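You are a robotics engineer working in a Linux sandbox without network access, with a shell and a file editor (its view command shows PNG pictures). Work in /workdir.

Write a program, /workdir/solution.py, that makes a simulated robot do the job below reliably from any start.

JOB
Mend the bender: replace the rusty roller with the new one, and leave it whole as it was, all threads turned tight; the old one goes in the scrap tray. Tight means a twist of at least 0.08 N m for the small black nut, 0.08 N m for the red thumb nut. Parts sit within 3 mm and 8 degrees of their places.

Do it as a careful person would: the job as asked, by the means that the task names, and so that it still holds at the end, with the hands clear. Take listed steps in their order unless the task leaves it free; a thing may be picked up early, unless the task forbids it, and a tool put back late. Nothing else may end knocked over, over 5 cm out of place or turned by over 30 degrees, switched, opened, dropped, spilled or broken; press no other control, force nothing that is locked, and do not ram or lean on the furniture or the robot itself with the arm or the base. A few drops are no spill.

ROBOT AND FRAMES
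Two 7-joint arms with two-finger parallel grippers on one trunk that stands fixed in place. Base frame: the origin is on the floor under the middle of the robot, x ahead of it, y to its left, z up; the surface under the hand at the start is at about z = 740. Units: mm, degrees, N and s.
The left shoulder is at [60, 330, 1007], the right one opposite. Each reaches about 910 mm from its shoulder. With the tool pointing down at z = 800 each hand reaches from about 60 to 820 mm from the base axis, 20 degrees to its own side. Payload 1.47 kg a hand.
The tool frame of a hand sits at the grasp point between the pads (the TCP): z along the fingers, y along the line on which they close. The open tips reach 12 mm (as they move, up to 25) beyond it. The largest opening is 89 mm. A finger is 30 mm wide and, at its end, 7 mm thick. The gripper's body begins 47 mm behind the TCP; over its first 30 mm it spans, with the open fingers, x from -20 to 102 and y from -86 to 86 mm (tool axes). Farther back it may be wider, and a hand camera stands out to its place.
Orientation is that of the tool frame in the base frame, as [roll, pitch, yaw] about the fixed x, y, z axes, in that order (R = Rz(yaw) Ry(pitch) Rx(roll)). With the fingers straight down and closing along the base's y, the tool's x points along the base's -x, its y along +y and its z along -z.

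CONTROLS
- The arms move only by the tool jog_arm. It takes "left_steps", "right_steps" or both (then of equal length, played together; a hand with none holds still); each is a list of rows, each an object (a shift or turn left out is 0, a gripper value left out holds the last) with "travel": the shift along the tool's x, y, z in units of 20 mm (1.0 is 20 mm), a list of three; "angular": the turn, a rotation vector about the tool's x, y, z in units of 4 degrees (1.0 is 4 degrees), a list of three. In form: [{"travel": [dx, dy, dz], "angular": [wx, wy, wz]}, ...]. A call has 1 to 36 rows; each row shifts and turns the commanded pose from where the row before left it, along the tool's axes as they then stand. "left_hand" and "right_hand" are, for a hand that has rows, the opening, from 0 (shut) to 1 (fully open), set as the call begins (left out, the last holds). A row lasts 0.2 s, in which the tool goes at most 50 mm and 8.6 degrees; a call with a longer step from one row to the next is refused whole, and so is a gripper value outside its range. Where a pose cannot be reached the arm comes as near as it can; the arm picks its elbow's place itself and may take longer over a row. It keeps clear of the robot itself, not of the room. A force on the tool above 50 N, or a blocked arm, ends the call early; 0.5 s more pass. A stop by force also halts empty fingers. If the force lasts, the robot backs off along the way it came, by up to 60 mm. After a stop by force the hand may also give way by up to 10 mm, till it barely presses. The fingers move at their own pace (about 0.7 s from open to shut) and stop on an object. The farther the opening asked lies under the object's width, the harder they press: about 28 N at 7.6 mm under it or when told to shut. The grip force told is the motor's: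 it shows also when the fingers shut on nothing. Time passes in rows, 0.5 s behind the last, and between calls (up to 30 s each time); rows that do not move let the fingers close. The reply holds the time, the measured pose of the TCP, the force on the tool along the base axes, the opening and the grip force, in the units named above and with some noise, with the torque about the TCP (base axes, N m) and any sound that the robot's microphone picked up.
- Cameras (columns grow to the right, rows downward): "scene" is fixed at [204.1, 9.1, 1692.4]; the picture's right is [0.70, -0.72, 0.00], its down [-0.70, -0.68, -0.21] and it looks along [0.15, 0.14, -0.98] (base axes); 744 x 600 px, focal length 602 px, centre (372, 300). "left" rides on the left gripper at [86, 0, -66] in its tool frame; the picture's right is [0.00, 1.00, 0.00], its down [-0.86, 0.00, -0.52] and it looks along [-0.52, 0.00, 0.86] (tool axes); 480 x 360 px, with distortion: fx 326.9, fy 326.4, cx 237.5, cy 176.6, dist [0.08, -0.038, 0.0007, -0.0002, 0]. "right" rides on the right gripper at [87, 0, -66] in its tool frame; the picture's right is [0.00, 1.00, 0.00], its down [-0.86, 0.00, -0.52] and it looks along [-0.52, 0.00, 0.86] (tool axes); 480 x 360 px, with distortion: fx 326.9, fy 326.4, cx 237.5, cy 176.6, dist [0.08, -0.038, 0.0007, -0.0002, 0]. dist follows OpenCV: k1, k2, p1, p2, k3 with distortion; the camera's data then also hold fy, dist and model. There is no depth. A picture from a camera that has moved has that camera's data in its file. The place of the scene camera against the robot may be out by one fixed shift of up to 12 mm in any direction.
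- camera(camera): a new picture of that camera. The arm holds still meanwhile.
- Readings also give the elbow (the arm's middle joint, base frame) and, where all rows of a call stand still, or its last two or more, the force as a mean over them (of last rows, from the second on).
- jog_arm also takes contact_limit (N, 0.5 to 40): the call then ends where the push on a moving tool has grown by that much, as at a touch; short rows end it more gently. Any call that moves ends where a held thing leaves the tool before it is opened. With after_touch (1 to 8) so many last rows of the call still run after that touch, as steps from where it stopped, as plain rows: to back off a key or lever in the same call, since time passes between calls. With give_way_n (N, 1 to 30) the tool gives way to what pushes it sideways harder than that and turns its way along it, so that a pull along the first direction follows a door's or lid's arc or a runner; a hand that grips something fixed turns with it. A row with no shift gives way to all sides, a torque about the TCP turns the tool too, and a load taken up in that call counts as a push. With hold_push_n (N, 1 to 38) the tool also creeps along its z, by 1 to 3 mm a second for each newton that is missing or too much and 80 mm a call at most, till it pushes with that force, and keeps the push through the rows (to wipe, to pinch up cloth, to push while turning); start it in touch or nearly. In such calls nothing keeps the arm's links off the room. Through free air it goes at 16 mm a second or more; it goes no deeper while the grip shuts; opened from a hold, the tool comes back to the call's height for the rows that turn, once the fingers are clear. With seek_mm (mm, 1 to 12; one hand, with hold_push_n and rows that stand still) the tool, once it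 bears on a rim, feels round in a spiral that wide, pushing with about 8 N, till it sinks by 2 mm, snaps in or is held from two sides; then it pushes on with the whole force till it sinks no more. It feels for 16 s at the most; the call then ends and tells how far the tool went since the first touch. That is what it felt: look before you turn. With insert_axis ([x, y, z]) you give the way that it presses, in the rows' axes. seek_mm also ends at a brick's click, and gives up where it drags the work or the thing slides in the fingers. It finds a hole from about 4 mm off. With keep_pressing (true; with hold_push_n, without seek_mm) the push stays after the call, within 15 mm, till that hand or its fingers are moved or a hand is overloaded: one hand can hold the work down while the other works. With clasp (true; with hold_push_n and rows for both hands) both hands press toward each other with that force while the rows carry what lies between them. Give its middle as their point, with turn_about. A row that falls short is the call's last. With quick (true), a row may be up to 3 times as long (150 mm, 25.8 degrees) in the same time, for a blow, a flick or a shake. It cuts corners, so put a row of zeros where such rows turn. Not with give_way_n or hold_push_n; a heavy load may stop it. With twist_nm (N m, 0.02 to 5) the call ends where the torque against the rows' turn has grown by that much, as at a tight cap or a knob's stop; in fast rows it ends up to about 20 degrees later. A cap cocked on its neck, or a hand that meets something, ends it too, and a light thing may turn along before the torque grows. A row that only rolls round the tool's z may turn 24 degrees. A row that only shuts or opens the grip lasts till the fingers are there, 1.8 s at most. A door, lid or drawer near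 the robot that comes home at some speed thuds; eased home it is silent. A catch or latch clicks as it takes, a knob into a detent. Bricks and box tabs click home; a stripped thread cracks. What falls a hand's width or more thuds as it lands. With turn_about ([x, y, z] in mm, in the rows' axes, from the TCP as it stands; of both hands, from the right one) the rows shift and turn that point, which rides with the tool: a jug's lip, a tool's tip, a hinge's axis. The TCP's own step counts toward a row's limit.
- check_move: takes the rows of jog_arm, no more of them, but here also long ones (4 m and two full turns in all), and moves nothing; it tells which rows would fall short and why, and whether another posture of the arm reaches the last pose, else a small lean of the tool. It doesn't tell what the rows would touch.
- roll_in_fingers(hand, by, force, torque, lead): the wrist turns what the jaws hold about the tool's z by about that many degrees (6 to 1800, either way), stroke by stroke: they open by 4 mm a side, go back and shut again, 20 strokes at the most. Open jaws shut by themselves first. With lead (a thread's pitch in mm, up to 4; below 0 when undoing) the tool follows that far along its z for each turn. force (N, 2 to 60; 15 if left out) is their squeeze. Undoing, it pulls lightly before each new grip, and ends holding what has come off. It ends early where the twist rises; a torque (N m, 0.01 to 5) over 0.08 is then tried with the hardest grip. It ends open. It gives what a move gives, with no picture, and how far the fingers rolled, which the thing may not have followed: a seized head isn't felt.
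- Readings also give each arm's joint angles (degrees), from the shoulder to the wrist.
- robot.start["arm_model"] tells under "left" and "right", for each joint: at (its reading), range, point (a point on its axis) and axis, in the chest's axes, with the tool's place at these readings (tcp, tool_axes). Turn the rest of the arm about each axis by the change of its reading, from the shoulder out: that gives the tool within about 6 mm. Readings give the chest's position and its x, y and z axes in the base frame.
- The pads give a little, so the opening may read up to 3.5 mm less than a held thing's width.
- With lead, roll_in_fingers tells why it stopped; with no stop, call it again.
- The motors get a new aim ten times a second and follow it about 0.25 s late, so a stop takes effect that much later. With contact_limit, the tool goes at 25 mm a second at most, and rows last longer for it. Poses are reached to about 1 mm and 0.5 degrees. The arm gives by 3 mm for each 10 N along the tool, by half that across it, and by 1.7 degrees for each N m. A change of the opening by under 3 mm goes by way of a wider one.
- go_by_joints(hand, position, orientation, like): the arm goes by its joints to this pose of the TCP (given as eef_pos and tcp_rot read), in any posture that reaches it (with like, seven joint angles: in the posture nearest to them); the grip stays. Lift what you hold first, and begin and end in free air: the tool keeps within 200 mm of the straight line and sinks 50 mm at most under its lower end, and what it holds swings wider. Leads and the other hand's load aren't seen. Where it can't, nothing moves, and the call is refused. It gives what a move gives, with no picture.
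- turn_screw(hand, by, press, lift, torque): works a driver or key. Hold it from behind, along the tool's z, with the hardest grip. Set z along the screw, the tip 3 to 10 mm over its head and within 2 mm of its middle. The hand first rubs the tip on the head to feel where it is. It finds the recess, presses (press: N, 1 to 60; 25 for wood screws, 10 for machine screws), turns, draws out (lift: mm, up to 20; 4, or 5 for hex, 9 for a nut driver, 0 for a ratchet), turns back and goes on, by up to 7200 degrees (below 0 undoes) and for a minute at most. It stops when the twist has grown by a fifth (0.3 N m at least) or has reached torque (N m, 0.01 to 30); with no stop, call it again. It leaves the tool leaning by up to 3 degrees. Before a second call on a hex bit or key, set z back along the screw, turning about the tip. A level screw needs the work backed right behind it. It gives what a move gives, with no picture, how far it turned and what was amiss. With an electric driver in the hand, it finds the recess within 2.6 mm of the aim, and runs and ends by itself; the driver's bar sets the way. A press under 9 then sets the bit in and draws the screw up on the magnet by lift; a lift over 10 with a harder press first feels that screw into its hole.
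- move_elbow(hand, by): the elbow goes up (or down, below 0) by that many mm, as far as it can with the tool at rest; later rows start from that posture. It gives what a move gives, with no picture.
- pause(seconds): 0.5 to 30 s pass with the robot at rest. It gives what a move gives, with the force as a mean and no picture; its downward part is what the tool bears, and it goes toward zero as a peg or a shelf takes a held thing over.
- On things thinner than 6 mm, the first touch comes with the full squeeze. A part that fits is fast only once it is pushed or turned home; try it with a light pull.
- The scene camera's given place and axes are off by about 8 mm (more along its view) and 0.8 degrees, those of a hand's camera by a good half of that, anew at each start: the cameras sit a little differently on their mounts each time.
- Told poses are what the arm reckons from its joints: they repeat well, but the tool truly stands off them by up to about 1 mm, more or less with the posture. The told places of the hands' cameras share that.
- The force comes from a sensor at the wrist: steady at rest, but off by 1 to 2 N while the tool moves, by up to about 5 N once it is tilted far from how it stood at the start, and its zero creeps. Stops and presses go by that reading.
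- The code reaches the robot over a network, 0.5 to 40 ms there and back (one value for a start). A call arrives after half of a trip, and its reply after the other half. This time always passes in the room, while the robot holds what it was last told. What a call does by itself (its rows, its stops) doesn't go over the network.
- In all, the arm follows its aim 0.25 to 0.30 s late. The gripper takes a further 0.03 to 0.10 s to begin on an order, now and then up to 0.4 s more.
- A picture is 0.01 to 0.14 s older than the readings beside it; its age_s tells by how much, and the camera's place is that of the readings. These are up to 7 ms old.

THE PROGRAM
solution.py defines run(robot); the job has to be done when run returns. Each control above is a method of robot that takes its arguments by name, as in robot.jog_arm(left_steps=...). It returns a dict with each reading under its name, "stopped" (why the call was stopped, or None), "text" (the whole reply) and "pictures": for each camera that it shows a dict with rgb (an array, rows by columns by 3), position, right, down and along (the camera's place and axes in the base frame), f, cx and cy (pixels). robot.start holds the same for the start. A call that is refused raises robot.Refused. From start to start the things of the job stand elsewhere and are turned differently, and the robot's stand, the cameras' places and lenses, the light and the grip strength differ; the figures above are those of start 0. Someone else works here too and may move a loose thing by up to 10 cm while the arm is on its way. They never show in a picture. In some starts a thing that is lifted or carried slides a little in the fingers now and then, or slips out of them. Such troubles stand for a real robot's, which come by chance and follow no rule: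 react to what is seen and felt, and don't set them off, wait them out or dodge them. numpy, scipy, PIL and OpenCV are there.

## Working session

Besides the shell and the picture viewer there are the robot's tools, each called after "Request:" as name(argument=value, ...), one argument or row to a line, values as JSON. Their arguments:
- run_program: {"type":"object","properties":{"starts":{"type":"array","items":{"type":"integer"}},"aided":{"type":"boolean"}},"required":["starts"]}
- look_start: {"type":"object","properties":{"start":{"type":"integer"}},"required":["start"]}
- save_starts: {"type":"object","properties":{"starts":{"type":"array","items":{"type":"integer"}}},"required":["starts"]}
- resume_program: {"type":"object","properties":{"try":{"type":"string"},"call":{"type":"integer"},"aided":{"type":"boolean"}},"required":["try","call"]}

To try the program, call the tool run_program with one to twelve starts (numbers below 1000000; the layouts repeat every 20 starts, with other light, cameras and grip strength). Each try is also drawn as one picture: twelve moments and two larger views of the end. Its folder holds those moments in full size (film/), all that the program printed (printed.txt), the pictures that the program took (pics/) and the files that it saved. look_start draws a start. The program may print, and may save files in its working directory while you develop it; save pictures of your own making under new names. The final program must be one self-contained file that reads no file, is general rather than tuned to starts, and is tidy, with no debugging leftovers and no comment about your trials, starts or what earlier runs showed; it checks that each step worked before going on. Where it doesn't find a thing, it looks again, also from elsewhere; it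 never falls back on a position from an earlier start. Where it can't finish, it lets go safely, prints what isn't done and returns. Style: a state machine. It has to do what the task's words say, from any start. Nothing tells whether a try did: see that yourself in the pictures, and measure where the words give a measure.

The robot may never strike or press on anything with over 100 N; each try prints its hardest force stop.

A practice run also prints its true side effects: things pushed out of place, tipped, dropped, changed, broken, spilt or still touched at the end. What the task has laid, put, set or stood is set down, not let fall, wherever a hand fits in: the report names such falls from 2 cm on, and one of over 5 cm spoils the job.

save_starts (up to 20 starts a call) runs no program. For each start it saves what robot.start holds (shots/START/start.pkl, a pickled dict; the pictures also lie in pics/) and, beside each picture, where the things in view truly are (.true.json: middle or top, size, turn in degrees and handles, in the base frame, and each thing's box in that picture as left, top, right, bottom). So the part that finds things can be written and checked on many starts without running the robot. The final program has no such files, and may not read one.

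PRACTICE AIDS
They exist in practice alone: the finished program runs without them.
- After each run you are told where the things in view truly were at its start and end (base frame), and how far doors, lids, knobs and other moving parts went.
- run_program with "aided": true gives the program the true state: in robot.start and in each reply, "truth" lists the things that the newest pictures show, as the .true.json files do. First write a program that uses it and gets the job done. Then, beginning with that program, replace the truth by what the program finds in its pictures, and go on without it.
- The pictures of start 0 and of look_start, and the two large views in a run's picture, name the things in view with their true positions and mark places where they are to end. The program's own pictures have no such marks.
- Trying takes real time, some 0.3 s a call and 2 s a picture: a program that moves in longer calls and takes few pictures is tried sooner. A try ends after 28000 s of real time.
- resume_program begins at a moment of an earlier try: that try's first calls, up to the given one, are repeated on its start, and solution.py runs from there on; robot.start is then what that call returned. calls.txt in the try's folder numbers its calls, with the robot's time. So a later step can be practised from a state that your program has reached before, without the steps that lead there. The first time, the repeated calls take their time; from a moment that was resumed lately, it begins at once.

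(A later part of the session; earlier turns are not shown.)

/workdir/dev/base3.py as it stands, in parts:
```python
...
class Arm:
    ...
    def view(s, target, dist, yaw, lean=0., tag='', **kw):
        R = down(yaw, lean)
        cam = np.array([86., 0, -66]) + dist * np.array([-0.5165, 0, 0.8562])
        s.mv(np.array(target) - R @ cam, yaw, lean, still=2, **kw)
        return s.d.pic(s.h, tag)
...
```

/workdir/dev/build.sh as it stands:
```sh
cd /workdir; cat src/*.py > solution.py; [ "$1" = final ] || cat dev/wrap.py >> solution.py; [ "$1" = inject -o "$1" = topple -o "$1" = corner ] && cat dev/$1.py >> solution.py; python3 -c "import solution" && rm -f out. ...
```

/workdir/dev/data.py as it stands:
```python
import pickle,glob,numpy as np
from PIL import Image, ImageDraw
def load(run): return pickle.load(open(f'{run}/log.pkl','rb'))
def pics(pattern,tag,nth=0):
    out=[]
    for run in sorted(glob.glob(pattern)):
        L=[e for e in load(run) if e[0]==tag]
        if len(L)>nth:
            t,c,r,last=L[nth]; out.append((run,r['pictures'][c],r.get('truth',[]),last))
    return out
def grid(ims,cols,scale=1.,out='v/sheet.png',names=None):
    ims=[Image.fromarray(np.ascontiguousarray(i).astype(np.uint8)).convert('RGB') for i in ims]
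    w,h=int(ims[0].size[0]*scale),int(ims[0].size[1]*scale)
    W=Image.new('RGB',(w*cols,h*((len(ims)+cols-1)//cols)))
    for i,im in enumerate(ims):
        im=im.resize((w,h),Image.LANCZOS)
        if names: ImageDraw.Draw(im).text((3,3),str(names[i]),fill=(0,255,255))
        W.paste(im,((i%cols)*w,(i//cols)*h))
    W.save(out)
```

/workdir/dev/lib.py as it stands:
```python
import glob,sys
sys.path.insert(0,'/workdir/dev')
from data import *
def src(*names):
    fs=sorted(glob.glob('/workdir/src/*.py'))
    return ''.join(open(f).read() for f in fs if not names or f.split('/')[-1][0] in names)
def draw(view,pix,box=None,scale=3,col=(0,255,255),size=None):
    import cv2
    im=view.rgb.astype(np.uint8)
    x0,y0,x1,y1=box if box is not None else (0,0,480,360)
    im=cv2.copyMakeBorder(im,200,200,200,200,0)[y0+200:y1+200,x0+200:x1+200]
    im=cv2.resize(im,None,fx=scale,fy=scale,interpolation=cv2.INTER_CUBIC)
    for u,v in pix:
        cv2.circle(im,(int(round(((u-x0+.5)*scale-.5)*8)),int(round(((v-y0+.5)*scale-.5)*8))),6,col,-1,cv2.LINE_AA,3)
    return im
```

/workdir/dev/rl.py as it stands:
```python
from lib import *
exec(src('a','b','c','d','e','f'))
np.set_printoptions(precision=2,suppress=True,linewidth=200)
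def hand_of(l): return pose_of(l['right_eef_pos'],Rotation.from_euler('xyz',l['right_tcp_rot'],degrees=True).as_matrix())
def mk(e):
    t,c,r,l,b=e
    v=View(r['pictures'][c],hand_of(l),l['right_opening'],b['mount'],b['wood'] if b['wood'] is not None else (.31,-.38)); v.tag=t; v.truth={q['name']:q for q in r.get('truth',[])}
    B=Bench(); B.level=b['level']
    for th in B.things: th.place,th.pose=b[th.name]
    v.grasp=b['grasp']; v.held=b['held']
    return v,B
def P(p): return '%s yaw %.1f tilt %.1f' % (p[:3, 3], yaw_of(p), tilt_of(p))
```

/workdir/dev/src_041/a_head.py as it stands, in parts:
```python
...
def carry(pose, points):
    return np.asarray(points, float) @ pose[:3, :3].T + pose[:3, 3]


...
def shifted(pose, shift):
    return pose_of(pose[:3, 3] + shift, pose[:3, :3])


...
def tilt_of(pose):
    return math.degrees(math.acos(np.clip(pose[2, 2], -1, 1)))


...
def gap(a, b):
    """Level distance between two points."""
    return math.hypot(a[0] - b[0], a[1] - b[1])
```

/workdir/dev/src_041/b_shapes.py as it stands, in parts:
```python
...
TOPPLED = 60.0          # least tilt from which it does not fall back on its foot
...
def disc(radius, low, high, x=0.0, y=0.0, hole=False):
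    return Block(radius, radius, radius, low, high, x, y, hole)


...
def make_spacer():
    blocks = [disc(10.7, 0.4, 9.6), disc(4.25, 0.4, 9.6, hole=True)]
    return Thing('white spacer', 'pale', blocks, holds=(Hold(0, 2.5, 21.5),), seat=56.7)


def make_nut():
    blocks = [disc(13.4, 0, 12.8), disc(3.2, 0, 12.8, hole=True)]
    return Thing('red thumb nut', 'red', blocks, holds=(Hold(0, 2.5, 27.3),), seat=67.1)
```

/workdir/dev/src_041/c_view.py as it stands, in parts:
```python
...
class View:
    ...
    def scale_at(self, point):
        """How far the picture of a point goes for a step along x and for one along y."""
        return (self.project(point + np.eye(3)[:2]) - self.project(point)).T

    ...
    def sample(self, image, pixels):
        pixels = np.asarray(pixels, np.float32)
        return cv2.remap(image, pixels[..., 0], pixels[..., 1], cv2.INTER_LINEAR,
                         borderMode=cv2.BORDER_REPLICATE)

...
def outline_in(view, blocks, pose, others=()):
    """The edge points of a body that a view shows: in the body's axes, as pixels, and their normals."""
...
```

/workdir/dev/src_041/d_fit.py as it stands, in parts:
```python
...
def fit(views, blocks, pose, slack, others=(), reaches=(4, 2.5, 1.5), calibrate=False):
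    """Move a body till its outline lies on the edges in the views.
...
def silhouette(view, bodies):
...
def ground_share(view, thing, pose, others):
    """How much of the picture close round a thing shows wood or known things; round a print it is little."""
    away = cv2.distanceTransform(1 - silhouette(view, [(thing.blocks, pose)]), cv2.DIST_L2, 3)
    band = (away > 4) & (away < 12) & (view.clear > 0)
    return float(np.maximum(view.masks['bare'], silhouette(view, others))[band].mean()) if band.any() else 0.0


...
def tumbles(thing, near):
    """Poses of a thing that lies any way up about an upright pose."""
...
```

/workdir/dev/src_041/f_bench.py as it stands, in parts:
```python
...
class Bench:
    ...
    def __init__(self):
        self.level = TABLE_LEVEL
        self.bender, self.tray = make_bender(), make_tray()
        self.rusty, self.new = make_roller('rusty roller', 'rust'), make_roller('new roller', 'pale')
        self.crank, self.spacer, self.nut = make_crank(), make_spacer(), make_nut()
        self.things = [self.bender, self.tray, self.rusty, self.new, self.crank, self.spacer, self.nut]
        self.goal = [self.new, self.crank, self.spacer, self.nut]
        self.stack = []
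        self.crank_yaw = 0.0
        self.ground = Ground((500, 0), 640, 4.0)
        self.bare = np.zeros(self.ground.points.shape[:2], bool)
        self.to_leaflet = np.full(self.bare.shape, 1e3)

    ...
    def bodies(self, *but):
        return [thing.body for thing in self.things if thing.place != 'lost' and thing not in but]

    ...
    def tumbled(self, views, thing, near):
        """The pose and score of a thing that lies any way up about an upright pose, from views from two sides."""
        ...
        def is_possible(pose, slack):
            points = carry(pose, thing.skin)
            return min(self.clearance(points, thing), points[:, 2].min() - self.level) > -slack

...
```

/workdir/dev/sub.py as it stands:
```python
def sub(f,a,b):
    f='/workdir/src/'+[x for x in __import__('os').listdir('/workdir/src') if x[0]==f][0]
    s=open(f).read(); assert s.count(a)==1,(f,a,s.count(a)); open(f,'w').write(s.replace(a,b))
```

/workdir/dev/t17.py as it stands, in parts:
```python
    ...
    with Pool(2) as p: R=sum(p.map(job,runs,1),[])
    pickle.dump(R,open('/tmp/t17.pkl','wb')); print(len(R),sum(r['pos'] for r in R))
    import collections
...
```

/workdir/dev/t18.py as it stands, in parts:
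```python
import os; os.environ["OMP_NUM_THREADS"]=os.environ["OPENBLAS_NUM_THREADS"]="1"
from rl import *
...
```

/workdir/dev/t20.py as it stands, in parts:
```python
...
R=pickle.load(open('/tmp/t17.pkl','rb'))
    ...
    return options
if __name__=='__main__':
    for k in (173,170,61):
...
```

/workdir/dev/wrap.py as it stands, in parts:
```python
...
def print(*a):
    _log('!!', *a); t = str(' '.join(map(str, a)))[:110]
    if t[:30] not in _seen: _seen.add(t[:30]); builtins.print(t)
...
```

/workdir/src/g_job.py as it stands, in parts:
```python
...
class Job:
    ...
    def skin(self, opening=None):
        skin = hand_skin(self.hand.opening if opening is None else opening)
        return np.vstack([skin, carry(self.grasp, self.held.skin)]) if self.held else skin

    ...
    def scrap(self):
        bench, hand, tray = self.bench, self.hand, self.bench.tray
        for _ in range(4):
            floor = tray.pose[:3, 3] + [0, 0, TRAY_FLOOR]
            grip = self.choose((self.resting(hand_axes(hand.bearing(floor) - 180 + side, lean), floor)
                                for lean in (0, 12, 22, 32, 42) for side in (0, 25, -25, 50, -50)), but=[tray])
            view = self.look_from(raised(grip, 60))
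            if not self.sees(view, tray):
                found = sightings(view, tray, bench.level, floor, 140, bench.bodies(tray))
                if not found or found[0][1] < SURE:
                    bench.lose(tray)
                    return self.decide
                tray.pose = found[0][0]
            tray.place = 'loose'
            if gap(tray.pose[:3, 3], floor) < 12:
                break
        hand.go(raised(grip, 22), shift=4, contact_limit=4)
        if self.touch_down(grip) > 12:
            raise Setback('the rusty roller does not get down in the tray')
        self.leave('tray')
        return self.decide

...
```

```bash
cd /workdir && cat > dev/t40.py <<'EOF'
from t20 import *
import sys, time
def edge_merits(view, pixels, normals, shifts):
    if len(pixels) < 12:
        return np.zeros(len(shifts))
    every = max(1, len(pixels) // 160)
    pixels, normals = pixels[::every], normals[::every]
    at = pixels + shifts[:, None]
    before, after = view.sample(view.smooth, at - normals), view.sample(view.smooth, at + normals)
    slope = np.linalg.norm(after - before, axis=2) * 8 / np.sqrt((before + after).mean(2) / 2 + 4)
    return (slope / (slope + 25)).mean(1)
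def slide_level(views, blocks, pose, others):
    for reach in (21, 3):
        steps = np.linspace(-reach, reach, 29 if reach > 5 else 9)
        shifts = np.stack(np.meshgrid(steps, steps), -1).reshape(-1, 2)
        merit = sum(edge_merits(view, *outline_in(view, blocks, pose, others)[1:], shifts @ view.scale_at(pose[:3, 3]).T) for view in views)
        pose = shifted(pose, [*shifts[merit.argmax()], 0])
    return pose, merit.max()
def job(a):
    k,groove=a
    r=R[k]; vs=[mk(e) for e in r['es']]; B=vs[-1][1]; views=[v for v,_ in vs]; thing=B.new; T=r['T']; t0=time.time()
    if groove: thing.blocks.append(disc(19.55,6.9,6.9,hole=True))
    others, blocks = B.bodies(thing), thing.blocks[:2] + thing.blocks[3:]
    options=sorted((slide_level(views,blocks,p,others) for p in tumbles(thing,r['near']) if tilt_of(p)>80),key=lambda o:-o[1])
    res=[]
    for pose,m in options[:6]:
        pose, share = fit(views, blocks, pose, [3, 3, 3, 8, 8, 6], others, (4, 3, 2, 1.5))
        shapes = [silhouette(view, [(thing.blocks, pose)]) > 0 for view in views]
        colour = np.mean([(v.masks['pale'][shape] > 0).sum() / max(shape.sum(), 1) for v, shape in zip(views, shapes)])
        ground = np.mean([ground_share(view, thing, pose, others) for view in views])
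        res.append((share*min(1,colour/.52)*min(1,ground/.55),share,colour,ground,m,pose))
    q,share,colour,ground,m,pose=max(res,key=lambda o:o[0])
    c=carry(pose,(thing.skin.max(0)+thing.skin.min(0))/2)
    return 'q%.2f s%.2f c%.2f g%.2f m%.2f e%2.0f t%3.0f %2.0fs'%(q,share,colour,ground,m,min(99,gap(c,T['centre'])) if T else 99,tilt_of(pose),time.time()-t0)
if __name__=='__main__':
    O0=pickle.load(open('/tmp/t18_base.pkl','rb'))
    ks=[k for k,r in enumerate(R) if r['name']=='new roller']
    ks=[k for k in ks if R[k]['pos']]+[k for k in ks if not R[k]['pos']][::4]
    with Pool(2) as p: O=p.map(job,[(k,v) for k in ks for v in (0,1)],1)
    for i,k in enumerate(ks): print('%3d'%k,'%3s'%(R[k]['pos'] and R[k]['T']['tilt']),'was %.2f/e%2.0f'%(O0[k][1],min(99,O0[k][2])),*O[i*2:(i+1)*2],sep=' | ')
EOF
time python3 dev/t40.py
```

```text
 32 | 120 | was 0.38/e11 | q0.28 s0.29 c0.54 g0.54 m0.63 e 4 t121  5s | q0.27 s0.27 c0.54 g0.54 m0.62 e 4 t121  6s
 48 | 120 | was 0.59/e 1 | q0.58 s0.65 c0.47 g0.76 m0.80 e 1 t122  6s | q0.58 s0.64 c0.47 g0.76 m0.87 e 1 t122  7s
 59 |  90 | was 0.30/e 4 | q0.45 s0.45 c0.67 g0.90 m0.64 e 1 t 91  6s | q0.44 s0.44 c0.66 g0.90 m0.65 e 1 t 91  6s
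 60 |  90 | was 0.26/e 3 | q0.43 s0.43 c0.66 g0.93 m0.65 e 1 t 91  5s | q0.46 s0.46 c0.66 g0.92 m0.64 e 1 t 91  6s
 61 |  90 | was 0.30/e 5 | q0.36 s0.36 c0.71 g0.90 m0.62 e 2 t 88  5s | q0.38 s0.38 c0.72 g0.91 m0.65 e 2 t 88  6s
 67 |  89 | was 0.13/e29 | q0.50 s0.50 c0.81 g0.57 m0.94 e 0 t 89  5s | q0.49 s0.49 c0.81 g0.58 m0.94 e 0 t 89  6s
 68 |  89 | was 0.53/e 0 | q0.54 s0.54 c0.79 g0.85 m0.96 e 0 t 88  5s | q0.49 s0.49 c0.79 g0.85 m0.83 e 0 t 88  6s
 69 |  89 | was 0.49/e 0 | q0.48 s0.48 c0.79 g0.86 m0.93 e 0 t 89  5s | q0.49 s0.49 c0.80 g0.86 m0.92 e 0 t 89  6s
 70 |  89 | was 0.54/e 0 | q0.54 s0.54 c0.79 g0.85 m0.95 e 0 t 88  5s | q0.51 s0.51 c0.79 g0.85 m0.81 e 0 t 88  6s
 71 |  89 | was 0.52/e 0 | q0.52 s0.52 c0.79 g0.86 m0.94 e 0 t 87  6s | q0.52 s0.52 c0.80 g0.86 m0.94 e 0 t 87  6s
 92 | 120 | was 0.30/e 2 | q0.30 s0.42 c0.37 g0.94 m0.80 e 0 t121  5s | q0.35 s0.48 c0.37 g0.94 m0.82 e 0 t121  6s
104 | 120 | was 0.17/e10 | q0.50 s0.50 c0.52 g0.90 m0.68 e 1 t121  6s | q0.49 s0.49 c0.52 g0.90 m0.70 e 1 t121  6s
105 | 120 | was 0.17/e11 | q0.54 s0.54 c0.54 g0.89 m0.69 e 1 t121  5s | q0.50 s0.50 c0.54 g0.89 m0.70 e 1 t121  6s
170 | 115 | was 0.55/e 1 | q0.55 s0.55 c0.61 g0.78 m0.70 e 1 t115  5s | q0.53 s0.53 c0.61 g0.78 m0.71 e 1 t116  6s
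171 | 115 | was 0.60/e 0 | q0.60 s0.60 c0.61 g0.76 m0.72 e 0 t115  5s | q0.55 s0.55 c0.61 g0.76 m0.73 e 0 t115  6s
172 | 115 | was 0.16/e22 | q0.38 s0.55 c0.35 g0.89 m0.87 e 1 t115  5s | q0.39 s0.57 c0.35 g0.89 m0.73 e 1 t116  6s
173 | 115 | was 0.50/e 1 | q0.48 s0.48 c0.65 g0.65 m0.77 e 1 t115  5s | q0.50 s0.50 c0.65 g0.65 m0.78 e 1 t118  6s
176 |  90 | was 0.64/e 1 | q0.62 s0.62 c0.68 g0.85 m0.67 e 1 t 88  5s | q0.59 s0.59 c0.68 g0.85 m0.68 e 1 t 88  6s
177 | 115 | was 0.34/e 4 | q0.53 s0.53 c0.56 g0.78 m0.83 e 1 t115  6s | q0.53 s0.53 c0.56 g0.79 m0.85 e 1 t115  6s
183 | 115 | was 0.32/e 3 | q0.53 s0.53 c0.55 g0.78 m0.82 e 1 t115  6s | q0.53 s0.53 c0.55 g0.78 m0.84 e 1 t115  6s
184 | 115 | was 0.29/e 4 | q0.52 s0.52 c0.56 g0.78 m0.83 e 1 t115  6s | q0.56 s0.56 c0.56 g0.78 m0.85 e 1 t115  6s
227 |   0 | was 0.51/e 1 | q0.26 s0.26 c0.90 g0.91 m0.71 e 7 t120  5s | q0.25 s0.25 c0.87 g0.85 m0.71 e 1 t 90  7s
265 | 120 | was 0.17/e11 | q0.49 s0.54 c0.47 g0.90 m0.87 e 1 t121  6s | q0.49 s0.53 c0.48 g0.90 m0.73 e 1 t121  6s
266 | 120 | was 0.20/e13 | q0.53 s0.56 c0.49 g0.89 m0.84 e 1 t120  5s | q0.45 s0.48 c0.49 g0.89 m0.71 e 1 t121  6s
267 | 120 | was 0.19/e12 | q0.40 s0.44 c0.48 g0.87 m0.72 e 0 t119  5s | q0.42 s0.47 c0.47 g0.91 m0.74 e 3 t118  6s
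268 | 120 | was 0.20/e11 | q0.45 s0.49 c0.49 g0.92 m0.71 e 3 t117  5s | q0.41 s0.43 c0.50 g0.89 m0.86 e 1 t120  6s
271 |  90 | was 0.56/e 1 | q0.51 s0.51 c0.60 g0.79 m0.63 e 2 t 87  6s | q0.48 s0.48 c0.58 g0.81 m0.72 e 2 t 87  6s
  8 | False | was 0.17/e99 | q0.12 s0.41 c0.71 g0.16 m0.91 e99 t 90  5s | q0.11 s0.38 c0.71 g0.16 m0.89 e99 t 90  6s
 46 | False | was 0.12/e99 | q0.19 s0.23 c0.52 g0.45 m0.54 e99 t 89  6s | q0.29 s0.33 c0.57 g0.49 m0.57 e99 t 87  6s
 63 | False | was 0.18/e99 | q0.11 s0.40 c0.58 g0.14 m0.83 e99 t 91  6s | q0.10 s0.40 c0.59 g0.14 m0.82 e99 t 91  6s
 72 | False | was 0.27/e99 | q0.09 s0.36 c0.71 g0.14 m0.88 e99 t 90  5s | q0.09 s0.36 c0.71 g0.14 m0.87 e99 t 91  6s
 93 | False | was 0.00/e99 | q0.06 s0.19 c0.16 g1.00 m0.49 e99 t120  5s | q0.07 s0.22 c0.15 g1.00 m0.49 e99 t 89  6s
164 | False | was 0.16/e26 | q0.03 s0.10 c0.13 g0.77 m0.40 e34 t 85  5s | q0.02 s0.09 c0.14 g0.76 m0.39 e34 t 90  6s
169 | False | was 0.00/e99 | q0.02 s0.23 c0.05 g0.99 m0.58 e99 t118  6s | q0.04 s0.19 c0.09 g1.00 m0.55 e99 t 90  6s
181 | False | was 0.00/e99 | q0.08 s0.24 c0.17 g1.00 m0.51 e99 t118  6s | q0.07 s0.28 c0.13 g1.00 m0.48 e99 t116  6s
229 | False | was 0.18/e99 | q0.09 s0.39 c0.72 g0.13 m0.90 e99 t 88  6s | q0.10 s0.37 c0.72 g0.14 m0.88 e99 t 91  6s
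real	3m32.548s
user	6m33.353s
sys	0m19.562s
```

```bash
cd /workdir && grep -n "TOPPLED\b.*=\|ASKEW.*=" src/*.py | head -3; cat > dev/e43.py <<'EOF'
import sys
sys.path.insert(0,'/workdir/dev')
from sub import sub
sub('d', '''def best_shift(view, pixels, normals, radius):
    """The shift in pixels that lays an outline best on the picture's edges, and how well it then lies."""
    if len(pixels) < 12:
        return np.zeros(2), 0.0
    every = max(1, len(pixels) // 160)
    pixels, normals = pixels[::every], normals[::every]
    steps = np.arange(-radius, radius + 1.0)
    shifts = np.stack(np.meshgrid(steps, steps), -1).reshape(-1, 2)
    at = pixels + shifts[:, None]
    before, after = view.sample(view.smooth, at - normals), view.sample(view.smooth, at + normals)
    slope = np.linalg.norm(after - before, axis=2) * 8 / np.sqrt((before + after).mean(2) / 2 + 4)
    merit = (slope / (slope + 25)).mean(1)
    return shifts[merit.argmax()], float(merit.max())
''', '''def shifts_within(reach, step=1.0):
    steps = np.arange(-reach, reach + step / 2, step)
    return np.stack(np.meshgrid(steps, steps), -1).reshape(-1, 2)


def edge_merits(view, pixels, normals, shifts):
    """How well an outline lies on the picture's edges after each of some shifts in pixels."""
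    if len(pixels) < 12:
        return np.zeros(len(shifts))
    every = max(1, len(pixels) // 160)
    at, normals = pixels[::every] + shifts[:, None], normals[::every]
    before, after = view.sample(view.smooth, at - normals), view.sample(view.smooth, at + normals)
    slope = np.linalg.norm(after - before, axis=2) * 8 / np.sqrt((before + after).mean(2) / 2 + 4)
    return (slope / (slope + 25)).mean(1)


def best_shift(view, pixels, normals, radius):
    """The shift in pixels that lays an outline best on the picture's edges, and how well it then lies."""
    shifts = shifts_within(radius)
    merits = edge_merits(view, pixels, normals, shifts)
    return shifts[merits.argmax()], float(merits.max())
''')
sub('d', '''def slide_onto_gains(views, gains, thing, pose):
''', '''def slide_along_table(views, blocks, pose, others):
    """Shift a body, at its height, to where its outline lies best in all the views. Returns the pose and its merit."""
    for shifts in shifts_within(21, 1.5), shifts_within(3, 0.75):
        merits = sum(edge_merits(view, *outline_in(view, blocks, pose, others)[1:],
                                 shifts @ view.scale_at(pose[:3, 3]).T) for view in views)
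        pose = shifted(pose, [*shifts[merits.argmax()], 0])
    return pose, merits.max()


def slide_onto_gains(views, gains, thing, pose):
''')
sub('f', '''        def fitted(pose):
            pose, share = fit(views, blocks, pose, [3, 3, 3, 8, 8, 6], others, (8, 6, 4, 3, 2, 1.5))
''', '''        def likeliest(options, count):
            poses = (pose for pose, _ in sorted(options, key=lambda option: -option[1]))
            return itertools.islice((pose for pose in poses if is_possible(pose, 12)), count)

        def fitted(pose, reaches):
            pose, share = fit(views, blocks, pose, [3, 3, 3, 8, 8, 6], others, (*reaches, 4, 3, 2, 1.5))
''')
sub('f', '''        options = sorted((slide_onto_gains(views, gains, thing, pose) for pose in tumbles(thing, near)),
                         key=lambda option: -option[1])
        likely = itertools.islice((pose for pose, _ in options if is_possible(pose, 12)), 24)
        return max(map(fitted, likely), key=lambda sighting: sighting[1], default=(near, 0.0))
''', '''        starts = list(tumbles(thing, near))
        by_colour = (slide_onto_gains(views, gains, thing, pose) for pose in starts)
        by_edges = (slide_along_table(views, blocks, pose, others) for pose in starts if tilt_of(pose) > 80)
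        found = [fitted(pose, (8, 6)) for pose in likeliest(by_colour, 24)]
        found += [fitted(pose, ()) for pose in likeliest(by_edges, 6)]
        return max(found, key=lambda sighting: sighting[1], default=(near, 0.0))
''')
EOF
python3 dev/e43.py && awk 'length>120' src/*.py
cat > dev/t41.py <<'EOF'
# edge candidates only, merged with the baseline
import os; os.environ["OMP_NUM_THREADS"]=os.environ["OPENBLAS_NUM_THREADS"]="1"
from lib import *
exec(src('a','b','c','d','e','f').replace('likeliest(by_colour, 24)','[]'))
import rl, pickle, time
for n in ('View','Bench'): setattr(rl,n,globals()[n])
mk=rl.mk
from multiprocessing import Pool
cv2.setNumThreads(1)
R=pickle.load(open('/tmp/t17.pkl','rb')); O0=pickle.load(open('/tmp/t18_base.pkl','rb'))
def job(k):
    r=R[k]; vs=[mk(e) for e in r['es']]; B=vs[-1][1]; vs=[v for v,_ in vs]; t0=time.time()
    th=[t for t in B.things if t.name==r['name']][0]
    pose,q=B.tumbled(vs,th,r['near'])
    T=r['T']; c=carry(pose,(th.skin.max(0)+th.skin.min(0))/2)
    return k,q,gap(c,T['centre']) if T else 999,tilt_of(pose),time.time()-t0
if __name__=='__main__':
    with Pool(2) as p: O=p.map(job,range(len(R)),1)
    pickle.dump(O,open('/tmp/t41.pkl','wb'))
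    for name in ('new roller','rusty roller','crank','red thumb nut','white spacer'):
        good=[];miss=[];wrong=[];neg=[];ts=[]
        for a,b in zip(O,O0):
            k,q,err,t=(a if a[1]>b[1] else b)[:4]; r=R[k]
            if r['name']!=name: continue
            ts.append(a[4])
            s='%d%s:q%.2f/e%.0f/t%.0f(%s)'%(k,'E'*(a[1]>b[1]),q,err,t,r['T'] and r['T']['tilt'])
            if not r['pos']: neg.append((round(float(q),2),'E'*(a[1]>b[1]),k)); continue
            ok=abs(t-r['T']['tilt'])<12 and err<7
            (good if ok and q>.35 else wrong if q>.35 else miss).append(s)
        print(name,'good',len(good),'miss',len(miss),'wrong',len(wrong),'neg',sorted(neg)[::-1][:5],'t %.0f'%np.mean(ts))
        print('   miss',*miss); print('   wrong',*wrong)
EOF
(time python3 dev/t41.py) > v/t41.txt 2>&1; cat v/t41.txt
```

```text
src/b_shapes.py:4:ASKEW = 9.0             # least tilt of a part that does not count as upright
src/b_shapes.py:5:TOPPLED = 60.0          # least tilt from which it does not fall back on its foot
Still running in the background as job /tmp/bash_jobs.1000/5d4fbfdac8ee (pid 16603).
```

```bash
cd /workdir; cat v/t41.txt
```

```text
Traceback (most recent call last):
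  File "/workdir/dev/t41.py", line 26, in <module>
    s='%d%s:q%.2f/e%.0f/t%.0f(%s)'%(k,'E'*(a[1]>b[1]),q,err,t,r['T'] and r['T']['tilt'])
                                      ~~~^^~~~~~~~~~~
TypeError: can't multiply sequence by non-int of type 'numpy.bool'

real	16m49.830s
user	32m2.618s
sys	1m11.181s
```

```bash
cd /workdir; sed -i -e "s/'E'\*(a\[1\]>b\[1\])/'E'*int(a[1]>b[1])/g" -e "s/^    with Pool(2) as p: O=.*/    O=pickle.load(open('\/tmp\/t41.pkl','rb'))/" -e "/^    pickle.dump(O/d" dev/t41.py; python3 dev/t41.py
```

```text
new roller good 25 miss 1 wrong 1 neg [(0.29, '', 228), (0.27, '', 72), (0.27, '', 62), (0.25, '', 44), (0.23, 'E', 65)] t 5
   miss 92E:q0.30/e0/t121(120)
   wrong 32:q0.38/e11/t115(120)
rusty roller good 54 miss 6 wrong 1 neg [(0.07, '', 126), (0.07, '', 122)] t 5
   miss 120:q0.21/e20/t47(46) 121:q0.15/e14/t41(46) 124:q0.20/e14/t37(46) 125:q0.22/e20/t47(46) 127:q0.18/e16/t45(46) 129:q0.18/e16/t40(46)
   wrong 130:q0.47/e17/t132(46)
crank good 67 miss 2 wrong 1 neg [(0.43, 'E', 300), (0.38, 'E', 286), (0.36, 'E', 84), (0.35, 'E', 298), (0.35, 'E', 249)] t 9
   miss 50:q0.31/e24/t10(0) 119:q0.35/e3/t28(23)
   wrong 197:q0.51/e6/t106(90)
red thumb nut good 18 miss 0 wrong 0 neg [(0.28, 'E', 302), (0.28, 'E', 252), (0.28, 'E', 221)] t 2
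   miss
   wrong
white spacer good 2 miss 0 wrong 0 neg [(0.39, '', 154), (0.33, 'E', 99), (0.31, 'E', 103), (0.3, '', 144), (0.28, 'E', 101)] t 2
   miss
   wrong
```

```bash
cd /workdir && cat > dev/e44.py <<'EOF'
import sys
sys.path.insert(0,'/workdir/dev')
from sub import sub
sub('f', '''        starts = list(tumbles(thing, near))
        by_colour = (slide_onto_gains(views, gains, thing, pose) for pose in starts)
        by_edges = (slide_along_table(views, blocks, pose, others) for pose in starts if tilt_of(pose) > 80)
        found = [fitted(pose, (8, 6)) for pose in likeliest(by_colour, 24)]
        found += [fitted(pose, ()) for pose in likeliest(by_edges, 6)]
''', '''        starts = list(tumbles(thing, near))
        by_colour = (slide_onto_gains(views, gains, thing, pose) for pose in starts)
        found = [fitted(pose, (8, 6)) for pose in likeliest(by_colour, 24)]
        if thing is self.new:   # on its side it mirrors the wood, so its colour tells little
            by_edges = (slide_along_table(views, blocks, pose, others) for pose in starts if tilt_of(pose) > TOPPLED)
            found += [fitted(pose, ()) for pose in likeliest(by_edges, 6)]
''')
EOF
python3 dev/e44.py && awk 'length>120' src/*.py; sed -i "s/^_TOPPLE = .*/_TOPPLE = {'red thumb nut': 0.0, 'crank': 0.0, 'rusty roller': 0.2, 'new roller': 1.0}/" dev/topple.py; sh dev/build.sh topple
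```

```text
1970 solution.py
```

Request:
run_program(
  starts=[221,240,242,246,249,252,254,257],
  aided=true,
)

```text
start 221: the program ran to its end; ended at 758 s after 308 calls; force stops 0; side effects: none; picture: runs/043_start221/film.png
truly, at the start (base frame, mm): new roller middle [438.0, 119.0, 758.0], turned 168.0 degrees; brass guide roller middle [376.0, 53.0, 767.0], turned -90.0 degrees; brass guide roller middle [376.0, -13.0, 767.0], turned -90.0 degrees; crank middle [353.0, -14.0, 805.0], turned -90.0 degrees; white spacer middle [353.0, 20.0, 802.0], turned -90.0 degrees; small black nut middle [376.0, 53.0, 779.0], turned -90.0 degrees; small black nut middle [376.0, -13.0, 779.0], turned -90.0 degrees; red thumb nut middle [353.0, 20.0, 813.0], turned -90.0 degrees; rusty roller middle [353.0, 20.0, 778.0], turned -90.0 degrees; scrap top [307.0, 247.0, 744.0], turned -60.0 degrees; bender leaflet middle [592.0, 131.0, 873.0], turned -91.0 degrees; pickup carton middle [518.0, -290.0, 753.0], turned -86.0 degrees; knob carton middle [433.0, -300.0, 752.0], turned -96.0 degrees; scrap tray middle [307.0, 247.0, 754.0], turned -60.0 degrees; pick carton middle [353.0, -290.0, 749.0], turned -82.0 degrees; wax tin middle [273.0, -300.0, 749.0], turned -90.0 degrees
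truly, at the end (base frame, mm): new roller middle [353.0, 20.0, 778.0], turned 90.0 degrees; brass guide roller middle [376.0, 53.0, 767.0], turned -90.0 degrees; brass guide roller middle [376.0, -13.0, 767.0], turned -90.0 degrees; crank middle [353.0, -14.0, 805.0], turned -91.0 degrees; white spacer middle [353.0, 20.0, 802.0], turned 146.0 degrees; small black nut middle [376.0, 53.0, 779.0], turned -90.0 degrees; small black nut middle [376.0, -13.0, 779.0], turned -90.0 degrees; red thumb nut middle [353.0, 20.0, 813.0], turned -62.0 degrees; rusty roller middle [308.0, 248.0, 762.0], turned -113.0 degrees; scrap top [307.0, 247.0, 744.0], turned -60.0 degrees; bender leaflet middle [592.0, 131.0, 873.0], turned -91.0 degrees; scrap tray middle [307.0, 247.0, 754.0], turned -60.0 degrees
decide: toppled
The bender is mended and the rusty roller is in the scrap tray.

start 240: the program ran to its end; ended at 769 s after 325 calls; force stops 0; side effects: none; picture: runs/043_start240/film.png
truly, at the start (base frame, mm): new roller middle [392.0, -86.0, 758.0], turned -131.0 degrees; brass guide roller middle [426.0, 103.0, 767.0], turned -90.0 degrees; brass guide roller middle [426.0, 37.0, 767.0], turned -90.0 degrees; crank middle [403.0, 36.0, 805.0], turned -90.0 degrees; white spacer middle [403.0, 70.0, 802.0], turned -90.0 degrees; small black nut middle [426.0, 103.0, 779.0], turned -90.0 degrees; small black nut middle [426.0, 37.0, 779.0], turned -90.0 degrees; red thumb nut middle [403.0, 70.0, 813.0], turned -90.0 degrees; rusty roller middle [403.0, 70.0, 778.0], turned -90.0 degrees; scrap tray middle [349.0, 266.0, 754.0], turned -125.0 degrees; knob carton middle [483.0, -250.0, 752.0], turned -96.0 degrees; pick carton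 middle [403.0, -240.0, 749.0], turned -82.0 degrees; pickup carton middle [568.0, -240.0, 753.0], turned -86.0 degrees; bender leaflet middle [699.0, 191.0, 873.0], turned -84.0 degrees; blue card box inner wall middle [453.0, -371.0, 741.0], turned to 0.0 degrees (shut 90.0, open 0.0)
truly, at the end (base frame, mm): new roller middle [403.0, 70.0, 778.0], turned 0.0 degrees; brass guide roller middle [426.0, 103.0, 767.0], turned -90.0 degrees; brass guide roller middle [426.0, 37.0, 767.0], turned -90.0 degrees; crank middle [403.0, 36.0, 805.0], turned -90.0 degrees; white spacer middle [403.0, 70.0, 802.0], turned 119.0 degrees; small black nut middle [426.0, 103.0, 779.0], turned -90.0 degrees; small black nut middle [426.0, 37.0, 779.0], turned -90.0 degrees; red thumb nut middle [403.0, 70.0, 813.0], turned -91.0 degrees; rusty roller middle [349.0, 267.0, 762.0], turned -116.0 degrees; scrap top [349.0, 266.0, 744.0], turned -125.0 degrees; scrap tray middle [349.0, 266.0, 754.0], turned -125.0 degrees; bender leaflet middle [699.0, 191.0, 873.0], turned -84.0 degrees
truly, parts that move: blue card box inner wall turns from 90 (shut) to 0 (open) degrees: 0 at the start, 0 to 0 on the way, 0 at the end; blue card box wall top turns from 90 (shut) to 0 (open) degrees: 0 at the start, 0 to 0 on the way, 0 at the end; blue card box front wall turns from 90 (shut) to 0 (open) degrees: -0 at the start, -0 to -0 on the way, -0 at the end; blue card box right front ear turns from 90 (shut) to 0 (open) degrees: -0 at the start, -0 to -0 on the way, -0 at the end
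decide: toppled
The bender is mended and the rusty roller is in the scrap tray.

start 242: the program ran to its end; ended at 712 s after 290 calls; force stops 0; side effects: none; picture: runs/043_start242/film.png
truly, at the start (base frame, mm): new roller middle [536.0, -17.0, 758.0], turned 98.0 degrees; brass guide roller middle [426.0, 103.0, 767.0], turned -90.0 degrees; brass guide roller middle [426.0, 37.0, 767.0], turned -90.0 degrees; crank middle [403.0, 36.0, 805.0], turned -90.0 degrees; white spacer middle [403.0, 70.0, 802.0], turned -90.0 degrees; small black nut middle [426.0, 103.0, 779.0], turned -90.0 degrees; small black nut middle [426.0, 37.0, 779.0], turned -90.0 degrees; red thumb nut middle [403.0, 70.0, 813.0], turned -90.0 degrees; rusty roller middle [403.0, 70.0, 778.0], turned -90.0 degrees; scrap top [329.0, 254.0, 744.0], turned -68.0 degrees; scrap tray middle [329.0, 254.0, 754.0], turned -68.0 degrees; pick carton middle [403.0, -240.0, 749.0], turned -82.0 degrees; wax tin middle [323.0, -250.0, 749.0], turned -90.0 degrees; knob carton middle [483.0, -250.0, 752.0], turned -96.0 degrees; bender leaflet middle [703.0, 129.0, 873.0], turned -94.0 degrees; pickup carton middle [568.0, -240.0, 753.0], turned -86.0 degrees
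truly, at the end (base frame, mm): new roller middle [403.0, 70.0, 778.0], turned 0.0 degrees; brass guide roller middle [426.0, 103.0, 767.0], turned -90.0 degrees; brass guide roller middle [426.0, 37.0, 767.0], turned -90.0 degrees; crank middle [403.0, 36.0, 805.0], turned -90.0 degrees; small black nut middle [426.0, 103.0, 779.0], turned -90.0 degrees; small black nut middle [426.0, 37.0, 779.0], turned -90.0 degrees; red thumb nut middle [403.0, 70.0, 813.0], turned -91.0 degrees; rusty roller middle [328.0, 255.0, 762.0], turned -114.0 degrees; scrap top [329.0, 254.0, 744.0], turned -68.0 degrees; scrap tray middle [329.0, 254.0, 754.0], turned -68.0 degrees; bender leaflet middle [703.0, 129.0, 873.0], turned -94.0 degrees
truly, parts that move: blue card box inner wall turns from 90 (shut) to 0 (open) degrees: 0 at the start, 0 to 0 on the way, 0 at the end; blue card box wall top turns from 90 (shut) to 0 (open) degrees: 0 at the start, 0 to 0 on the way, 0 at the end; blue card box front wall turns from 90 (shut) to 0 (open) degrees: -0 at the start, -0 to -0 on the way, -0 at the end; blue card box right front ear turns from 90 (shut) to 0 (open) degrees: -0 at the start, -0 to -0 on the way, -0 at the end
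decide: toppled
The bender is mended and the rusty roller is in the scrap tray.

start 246: the program ran to its end; ended at 709 s after 295 calls; force stops 0; side effects: none; picture: runs/043_start246/film.png
truly, at the start (base frame, mm): new roller middle [335.0, -51.0, 758.0], turned -62.0 degrees; brass guide roller middle [376.0, 153.0, 767.0], turned -90.0 degrees; brass guide roller middle [376.0, 87.0, 767.0], turned -90.0 degrees; crank middle [353.0, 85.0, 805.0], turned -90.0 degrees; small black nut middle [376.0, 153.0, 779.0], turned -90.0 degrees; small black nut middle [376.0, 87.0, 779.0], turned -90.0 degrees; red thumb nut middle [353.0, 120.0, 813.0], turned -90.0 degrees; rusty roller middle [353.0, 120.0, 778.0], turned -90.0 degrees; scrap top [376.0, 305.0, 744.0], turned -109.0 degrees; scrap tray middle [376.0, 305.0, 754.0], turned -109.0 degrees; pickup carton middle [518.0, -190.0, 753.0], turned -86.0 degrees; bender leaflet middle [661.0, 193.0, 873.0], turned -92.0 degrees; knob carton middle [433.0, -200.0, 752.0], turned -96.0 degrees; pick carton middle [353.0, -190.0, 749.0], turned -82.0 degrees; wax tin middle [273.0, -200.0, 749.0], turned -90.0 degrees; blue card box inner wall middle [403.0, -321.0, 741.0], turned to 0.0 degrees (shut 90.0, open 0.0)
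truly, at the end (base frame, mm): new roller middle [353.0, 120.0, 778.0], turned -180.0 degrees; brass guide roller middle [376.0, 153.0, 767.0], turned -90.0 degrees; brass guide roller middle [376.0, 87.0, 767.0], turned -90.0 degrees; crank middle [353.0, 85.0, 805.0], turned -90.0 degrees; small black nut middle [376.0, 153.0, 779.0], turned -90.0 degrees; small black nut middle [376.0, 87.0, 779.0], turned -90.0 degrees; red thumb nut middle [353.0, 120.0, 813.0], turned -2.0 degrees; rusty roller middle [376.0, 305.0, 762.0], turned -116.0 degrees; scrap top [376.0, 305.0, 744.0], turned -109.0 degrees; scrap tray middle [376.0, 305.0, 754.0], turned -109.0 degrees; bender leaflet middle [661.0, 193.0, 873.0], turned -92.0 degrees
truly, parts that move: blue card box inner wall turns from 90 (shut) to 0 (open) degrees: 0 at the start, 0 to 0 on the way, 0 at the end; blue card box wall top turns from 90 (shut) to 0 (open) degrees: 0 at the start, 0 to 0 on the way, 0 at the end; blue card box front wall turns from 90 (shut) to 0 (open) degrees: -0 at the start, -0 to -0 on the way, -0 at the end
decide: toppled
The bender is mended and the rusty roller is in the scrap tray.

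start 249: the program ran to its end; ended at 778 s after 303 calls; force stops 0; side effects: none; picture: runs/043_start249/film.png
truly, at the start (base frame, mm): new roller middle [333.0, -187.0, 758.0], turned 58.0 degrees; brass guide roller middle [376.0, 53.0, 767.0], turned -90.0 degrees; brass guide roller middle [376.0, -13.0, 767.0], turned -90.0 degrees; crank middle [353.0, -14.0, 805.0], turned -90.0 degrees; white spacer middle [353.0, 20.0, 802.0], turned -90.0 degrees; small black nut middle [376.0, 53.0, 779.0], turned -90.0 degrees; small black nut middle [376.0, -13.0, 779.0], turned -90.0 degrees; red thumb nut middle [353.0, 20.0, 813.0], turned -90.0 degrees; rusty roller middle [353.0, 20.0, 778.0], turned -90.0 degrees; scrap top [307.0, 208.0, 744.0], turned -121.0 degrees; scrap tray middle [307.0, 208.0, 754.0], turned -121.0 degrees; bender leaflet middle [621.0, 116.0, 873.0], turned -91.0 degrees; pick carton middle [353.0, -290.0, 749.0], turned -82.0 degrees; knob carton middle [433.0, -300.0, 752.0], turned -96.0 degrees; wax tin middle [273.0, -300.0, 749.0], turned -90.0 degrees; pickup carton middle [518.0, -290.0, 753.0], turned -86.0 degrees
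truly, at the end (base frame, mm): new roller middle [353.0, 20.0, 778.0], turned 90.0 degrees; brass guide roller middle [376.0, 53.0, 767.0], turned -90.0 degrees; brass guide roller middle [376.0, -13.0, 767.0], turned -90.0 degrees; crank middle [353.0, -14.0, 805.0], turned -91.0 degrees; white spacer middle [353.0, 20.0, 802.0], turned -180.0 degrees; small black nut middle [376.0, 53.0, 779.0], turned -90.0 degrees; small black nut middle [376.0, -13.0, 779.0], turned -90.0 degrees; red thumb nut middle [353.0, 20.0, 813.0], turned -1.0 degrees; rusty roller middle [302.0, 202.0, 760.0], turned -179.0 degrees; scrap top [305.0, 210.0, 744.0], turned -122.0 degrees; scrap tray middle [305.0, 210.0, 754.0], turned -122.0 degrees; bender leaflet middle [621.0, 116.0, 873.0], turned -91.0 degrees
truly, parts that move: blue card box inner wall turns from 90 (shut) to 0 (open) degrees: 0 at the start, 0 to 0 on the way, 0 at the end; blue card box wall top turns from 90 (shut) to 0 (open) degrees: 0 at the start, 0 to 0 on the way, 0 at the end
scrap: stopped in row 1 (right hand): the held thing left the tool
The bender is mended and the rusty roller is in the scrap tray.

start 252: the program ran to its end; ended at 713 s after 298 calls; force stops 0; side effects: none; picture: runs/043_start252/film.png
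truly, at the start (base frame, mm): new roller middle [293.0, -115.0, 758.0], turned -124.0 degrees; brass guide roller middle [376.0, 53.0, 767.0], turned -90.0 degrees; brass guide roller middle [376.0, -13.0, 767.0], turned -90.0 degrees; crank middle [353.0, -14.0, 805.0], turned -90.0 degrees; white spacer middle [353.0, 20.0, 802.0], turned -90.0 degrees; small black nut middle [376.0, 53.0, 779.0], turned -90.0 degrees; small black nut middle [376.0, -13.0, 779.0], turned -90.0 degrees; red thumb nut middle [353.0, 20.0, 813.0], turned -90.0 degrees; rusty roller middle [353.0, 20.0, 778.0], turned -90.0 degrees; scrap top [386.0, 224.0, 744.0], turned -114.0 degrees; knob carton middle [433.0, -300.0, 752.0], turned -96.0 degrees; pickup carton middle [518.0, -290.0, 753.0], turned -86.0 degrees; pick carton middle [353.0, -290.0, 749.0], turned -82.0 degrees; scrap tray middle [386.0, 224.0, 754.0], turned -114.0 degrees; bender leaflet middle [658.0, 130.0, 873.0], turned -92.0 degrees; blue card box inner wall middle [403.0, -421.0, 741.0], turned to 0.0 degrees (shut 90.0, open 0.0)
truly, at the end (base frame, mm): new roller middle [353.0, 20.0, 778.0], turned -90.0 degrees; brass guide roller middle [376.0, 53.0, 767.0], turned -90.0 degrees; brass guide roller middle [376.0, -13.0, 767.0], turned -90.0 degrees; crank middle [353.0, -14.0, 805.0], turned -91.0 degrees; white spacer middle [353.0, 20.0, 802.0], turned 116.0 degrees; small black nut middle [376.0, 53.0, 779.0], turned -90.0 degrees; small black nut middle [376.0, -13.0, 779.0], turned -90.0 degrees; red thumb nut middle [353.0, 20.0, 813.0], turned -1.0 degrees; rusty roller middle [385.0, 224.0, 762.0], turned -120.0 degrees; scrap top [386.0, 224.0, 744.0], turned -114.0 degrees; scrap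 tray middle [386.0, 224.0, 754.0], turned -114.0 degrees; bender leaflet middle [658.0, 130.0, 873.0], turned -92.0 degrees
truly, parts that move: blue card box inner wall turns from 90 (shut) to 0 (open) degrees: 0 at the start, 0 to 0 on the way, 0 at the end; blue card box wall top turns from 90 (shut) to 0 (open) degrees: 0 at the start, 0 to 0 on the way, 0 at the end
put_on: the white spacer has slid in the fingers
The bender is mended and the rusty roller is in the scrap tray.

start 254: the program ran to its end; ended at 709 s after 299 calls; force stops 0; side effects: none; picture: runs/043_start254/film.png
truly, at the start (base frame, mm): new roller middle [462.0, 109.0, 758.0], turned 123.0 degrees; brass guide roller middle [376.0, 53.0, 767.0], turned -90.0 degrees; brass guide roller middle [376.0, -13.0, 767.0], turned -90.0 degrees; crank middle [353.0, -15.0, 805.0], turned -90.0 degrees; white spacer middle [353.0, 20.0, 802.0], turned -90.0 degrees; small black nut middle [376.0, 53.0, 779.0], turned -90.0 degrees; small black nut middle [376.0, -13.0, 779.0], turned -90.0 degrees; red thumb nut middle [353.0, 20.0, 813.0], turned -90.0 degrees; rusty roller middle [353.0, 20.0, 778.0], turned -90.0 degrees; scrap top [372.0, 269.0, 744.0], turned -61.0 degrees; bender leaflet middle [651.0, 166.0, 873.0], turned -100.0 degrees; scrap tray middle [372.0, 269.0, 754.0], turned -61.0 degrees; pick carton middle [353.0, -290.0, 749.0], turned -82.0 degrees; knob carton middle [433.0, -300.0, 752.0], turned -96.0 degrees; pickup carton middle [518.0, -290.0, 753.0], turned -86.0 degrees
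truly, at the end (base frame, mm): new roller middle [353.0, 20.0, 778.0], turned 90.0 degrees; brass guide roller middle [376.0, 53.0, 767.0], turned -90.0 degrees; brass guide roller middle [376.0, -13.0, 767.0], turned -90.0 degrees; crank middle [353.0, -15.0, 805.0], turned -91.0 degrees; white spacer middle [353.0, 20.0, 802.0], turned 119.0 degrees; small black nut middle [376.0, 53.0, 779.0], turned -90.0 degrees; small black nut middle [376.0, -13.0, 779.0], turned -90.0 degrees; red thumb nut middle [353.0, 20.0, 813.0], turned -1.0 degrees; rusty roller middle [372.0, 269.0, 762.0], turned -118.0 degrees; scrap top [372.0, 269.0, 744.0], turned -61.0 degrees; scrap tray middle [372.0, 269.0, 754.0], turned -61.0 degrees; bender leaflet middle [651.0, 166.0, 873.0], turned -100.0 degrees
truly, parts that move: blue card box inner wall turns from 90 (shut) to 0 (open) degrees: 0 at the start, 0 to 0 on the way, 0 at the end
decide: toppled
The bender is mended and the rusty roller is in the scrap tray.

start 257: the program ran to its end; ended at 708 s after 304 calls; force stops 0; side effects: none; picture: runs/043_start257/film.png
truly, at the start (base frame, mm): new roller middle [585.0, -165.0, 758.0], turned 118.0 degrees; brass guide roller middle [576.0, 53.0, 767.0], turned -90.0 degrees; brass guide roller middle [576.0, -13.0, 767.0], turned -90.0 degrees; crank middle [553.0, -14.0, 805.0], turned -90.0 degrees; white spacer middle [553.0, 20.0, 802.0], turned -90.0 degrees; small black nut middle [576.0, 53.0, 779.0], turned -90.0 degrees; small black nut middle [576.0, -13.0, 779.0], turned -90.0 degrees; red thumb nut middle [553.0, 20.0, 813.0], turned -90.0 degrees; rusty roller middle [553.0, 20.0, 778.0], turned -90.0 degrees;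 scrap top [494.0, 241.0, 744.0], turned -120.0 degrees; wax tin middle [473.0, -300.0, 749.0], turned -90.0 degrees; scrap tray middle [494.0, 241.0, 754.0], turned -120.0 degrees; pick carton middle [553.0, -290.0, 749.0], turned -82.0 degrees; knob carton middle [633.0, -300.0, 752.0], turned -96.0 degrees; pickup carton middle [718.0, -290.0, 753.0], turned -86.0 degrees; blue card box inner wall middle [603.0, -421.0, 741.0], turned to 0.0 degrees (shut 90.0, open 0.0)
truly, at the end (base frame, mm): new roller middle [553.0, 20.0, 778.0], turned -1.0 degrees; brass guide roller middle [576.0, 53.0, 767.0], turned -90.0 degrees; brass guide roller middle [576.0, -13.0, 767.0], turned -90.0 degrees; crank middle [552.0, -14.0, 805.0], turned -91.0 degrees; white spacer middle [553.0, 20.0, 802.0], turned 108.0 degrees; small black nut middle [576.0, 53.0, 779.0], turned -90.0 degrees; small black nut middle [576.0, -13.0, 779.0], turned -90.0 degrees; red thumb nut middle [553.0, 20.0, 813.0], turned -91.0 degrees; rusty roller middle [492.0, 242.0, 762.0], turned -77.0 degrees; scrap top [494.0, 241.0, 744.0], turned -120.0 degrees; bender leaflet middle [783.0, 132.0, 873.0], turned -90.0 degrees; scrap tray middle [494.0, 241.0, 754.0], turned -120.0 degrees
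truly, parts that move: blue card box inner wall turns from 90 (shut) to 0 (open) degrees: 0 at the start, 0 to 0 on the way, 0 at the end; blue card box right front ear turns from 90 (shut) to 0 (open) degrees: -0 at the start, -0 to -0 on the way, -0 at the end; blue card box wall top turns from 90 (shut) to 0 (open) degrees: 0 at the start, 0 to 0 on the way, 0 at the end
decide: toppled
The bender is mended and the rusty roller is in the scrap tray.
```

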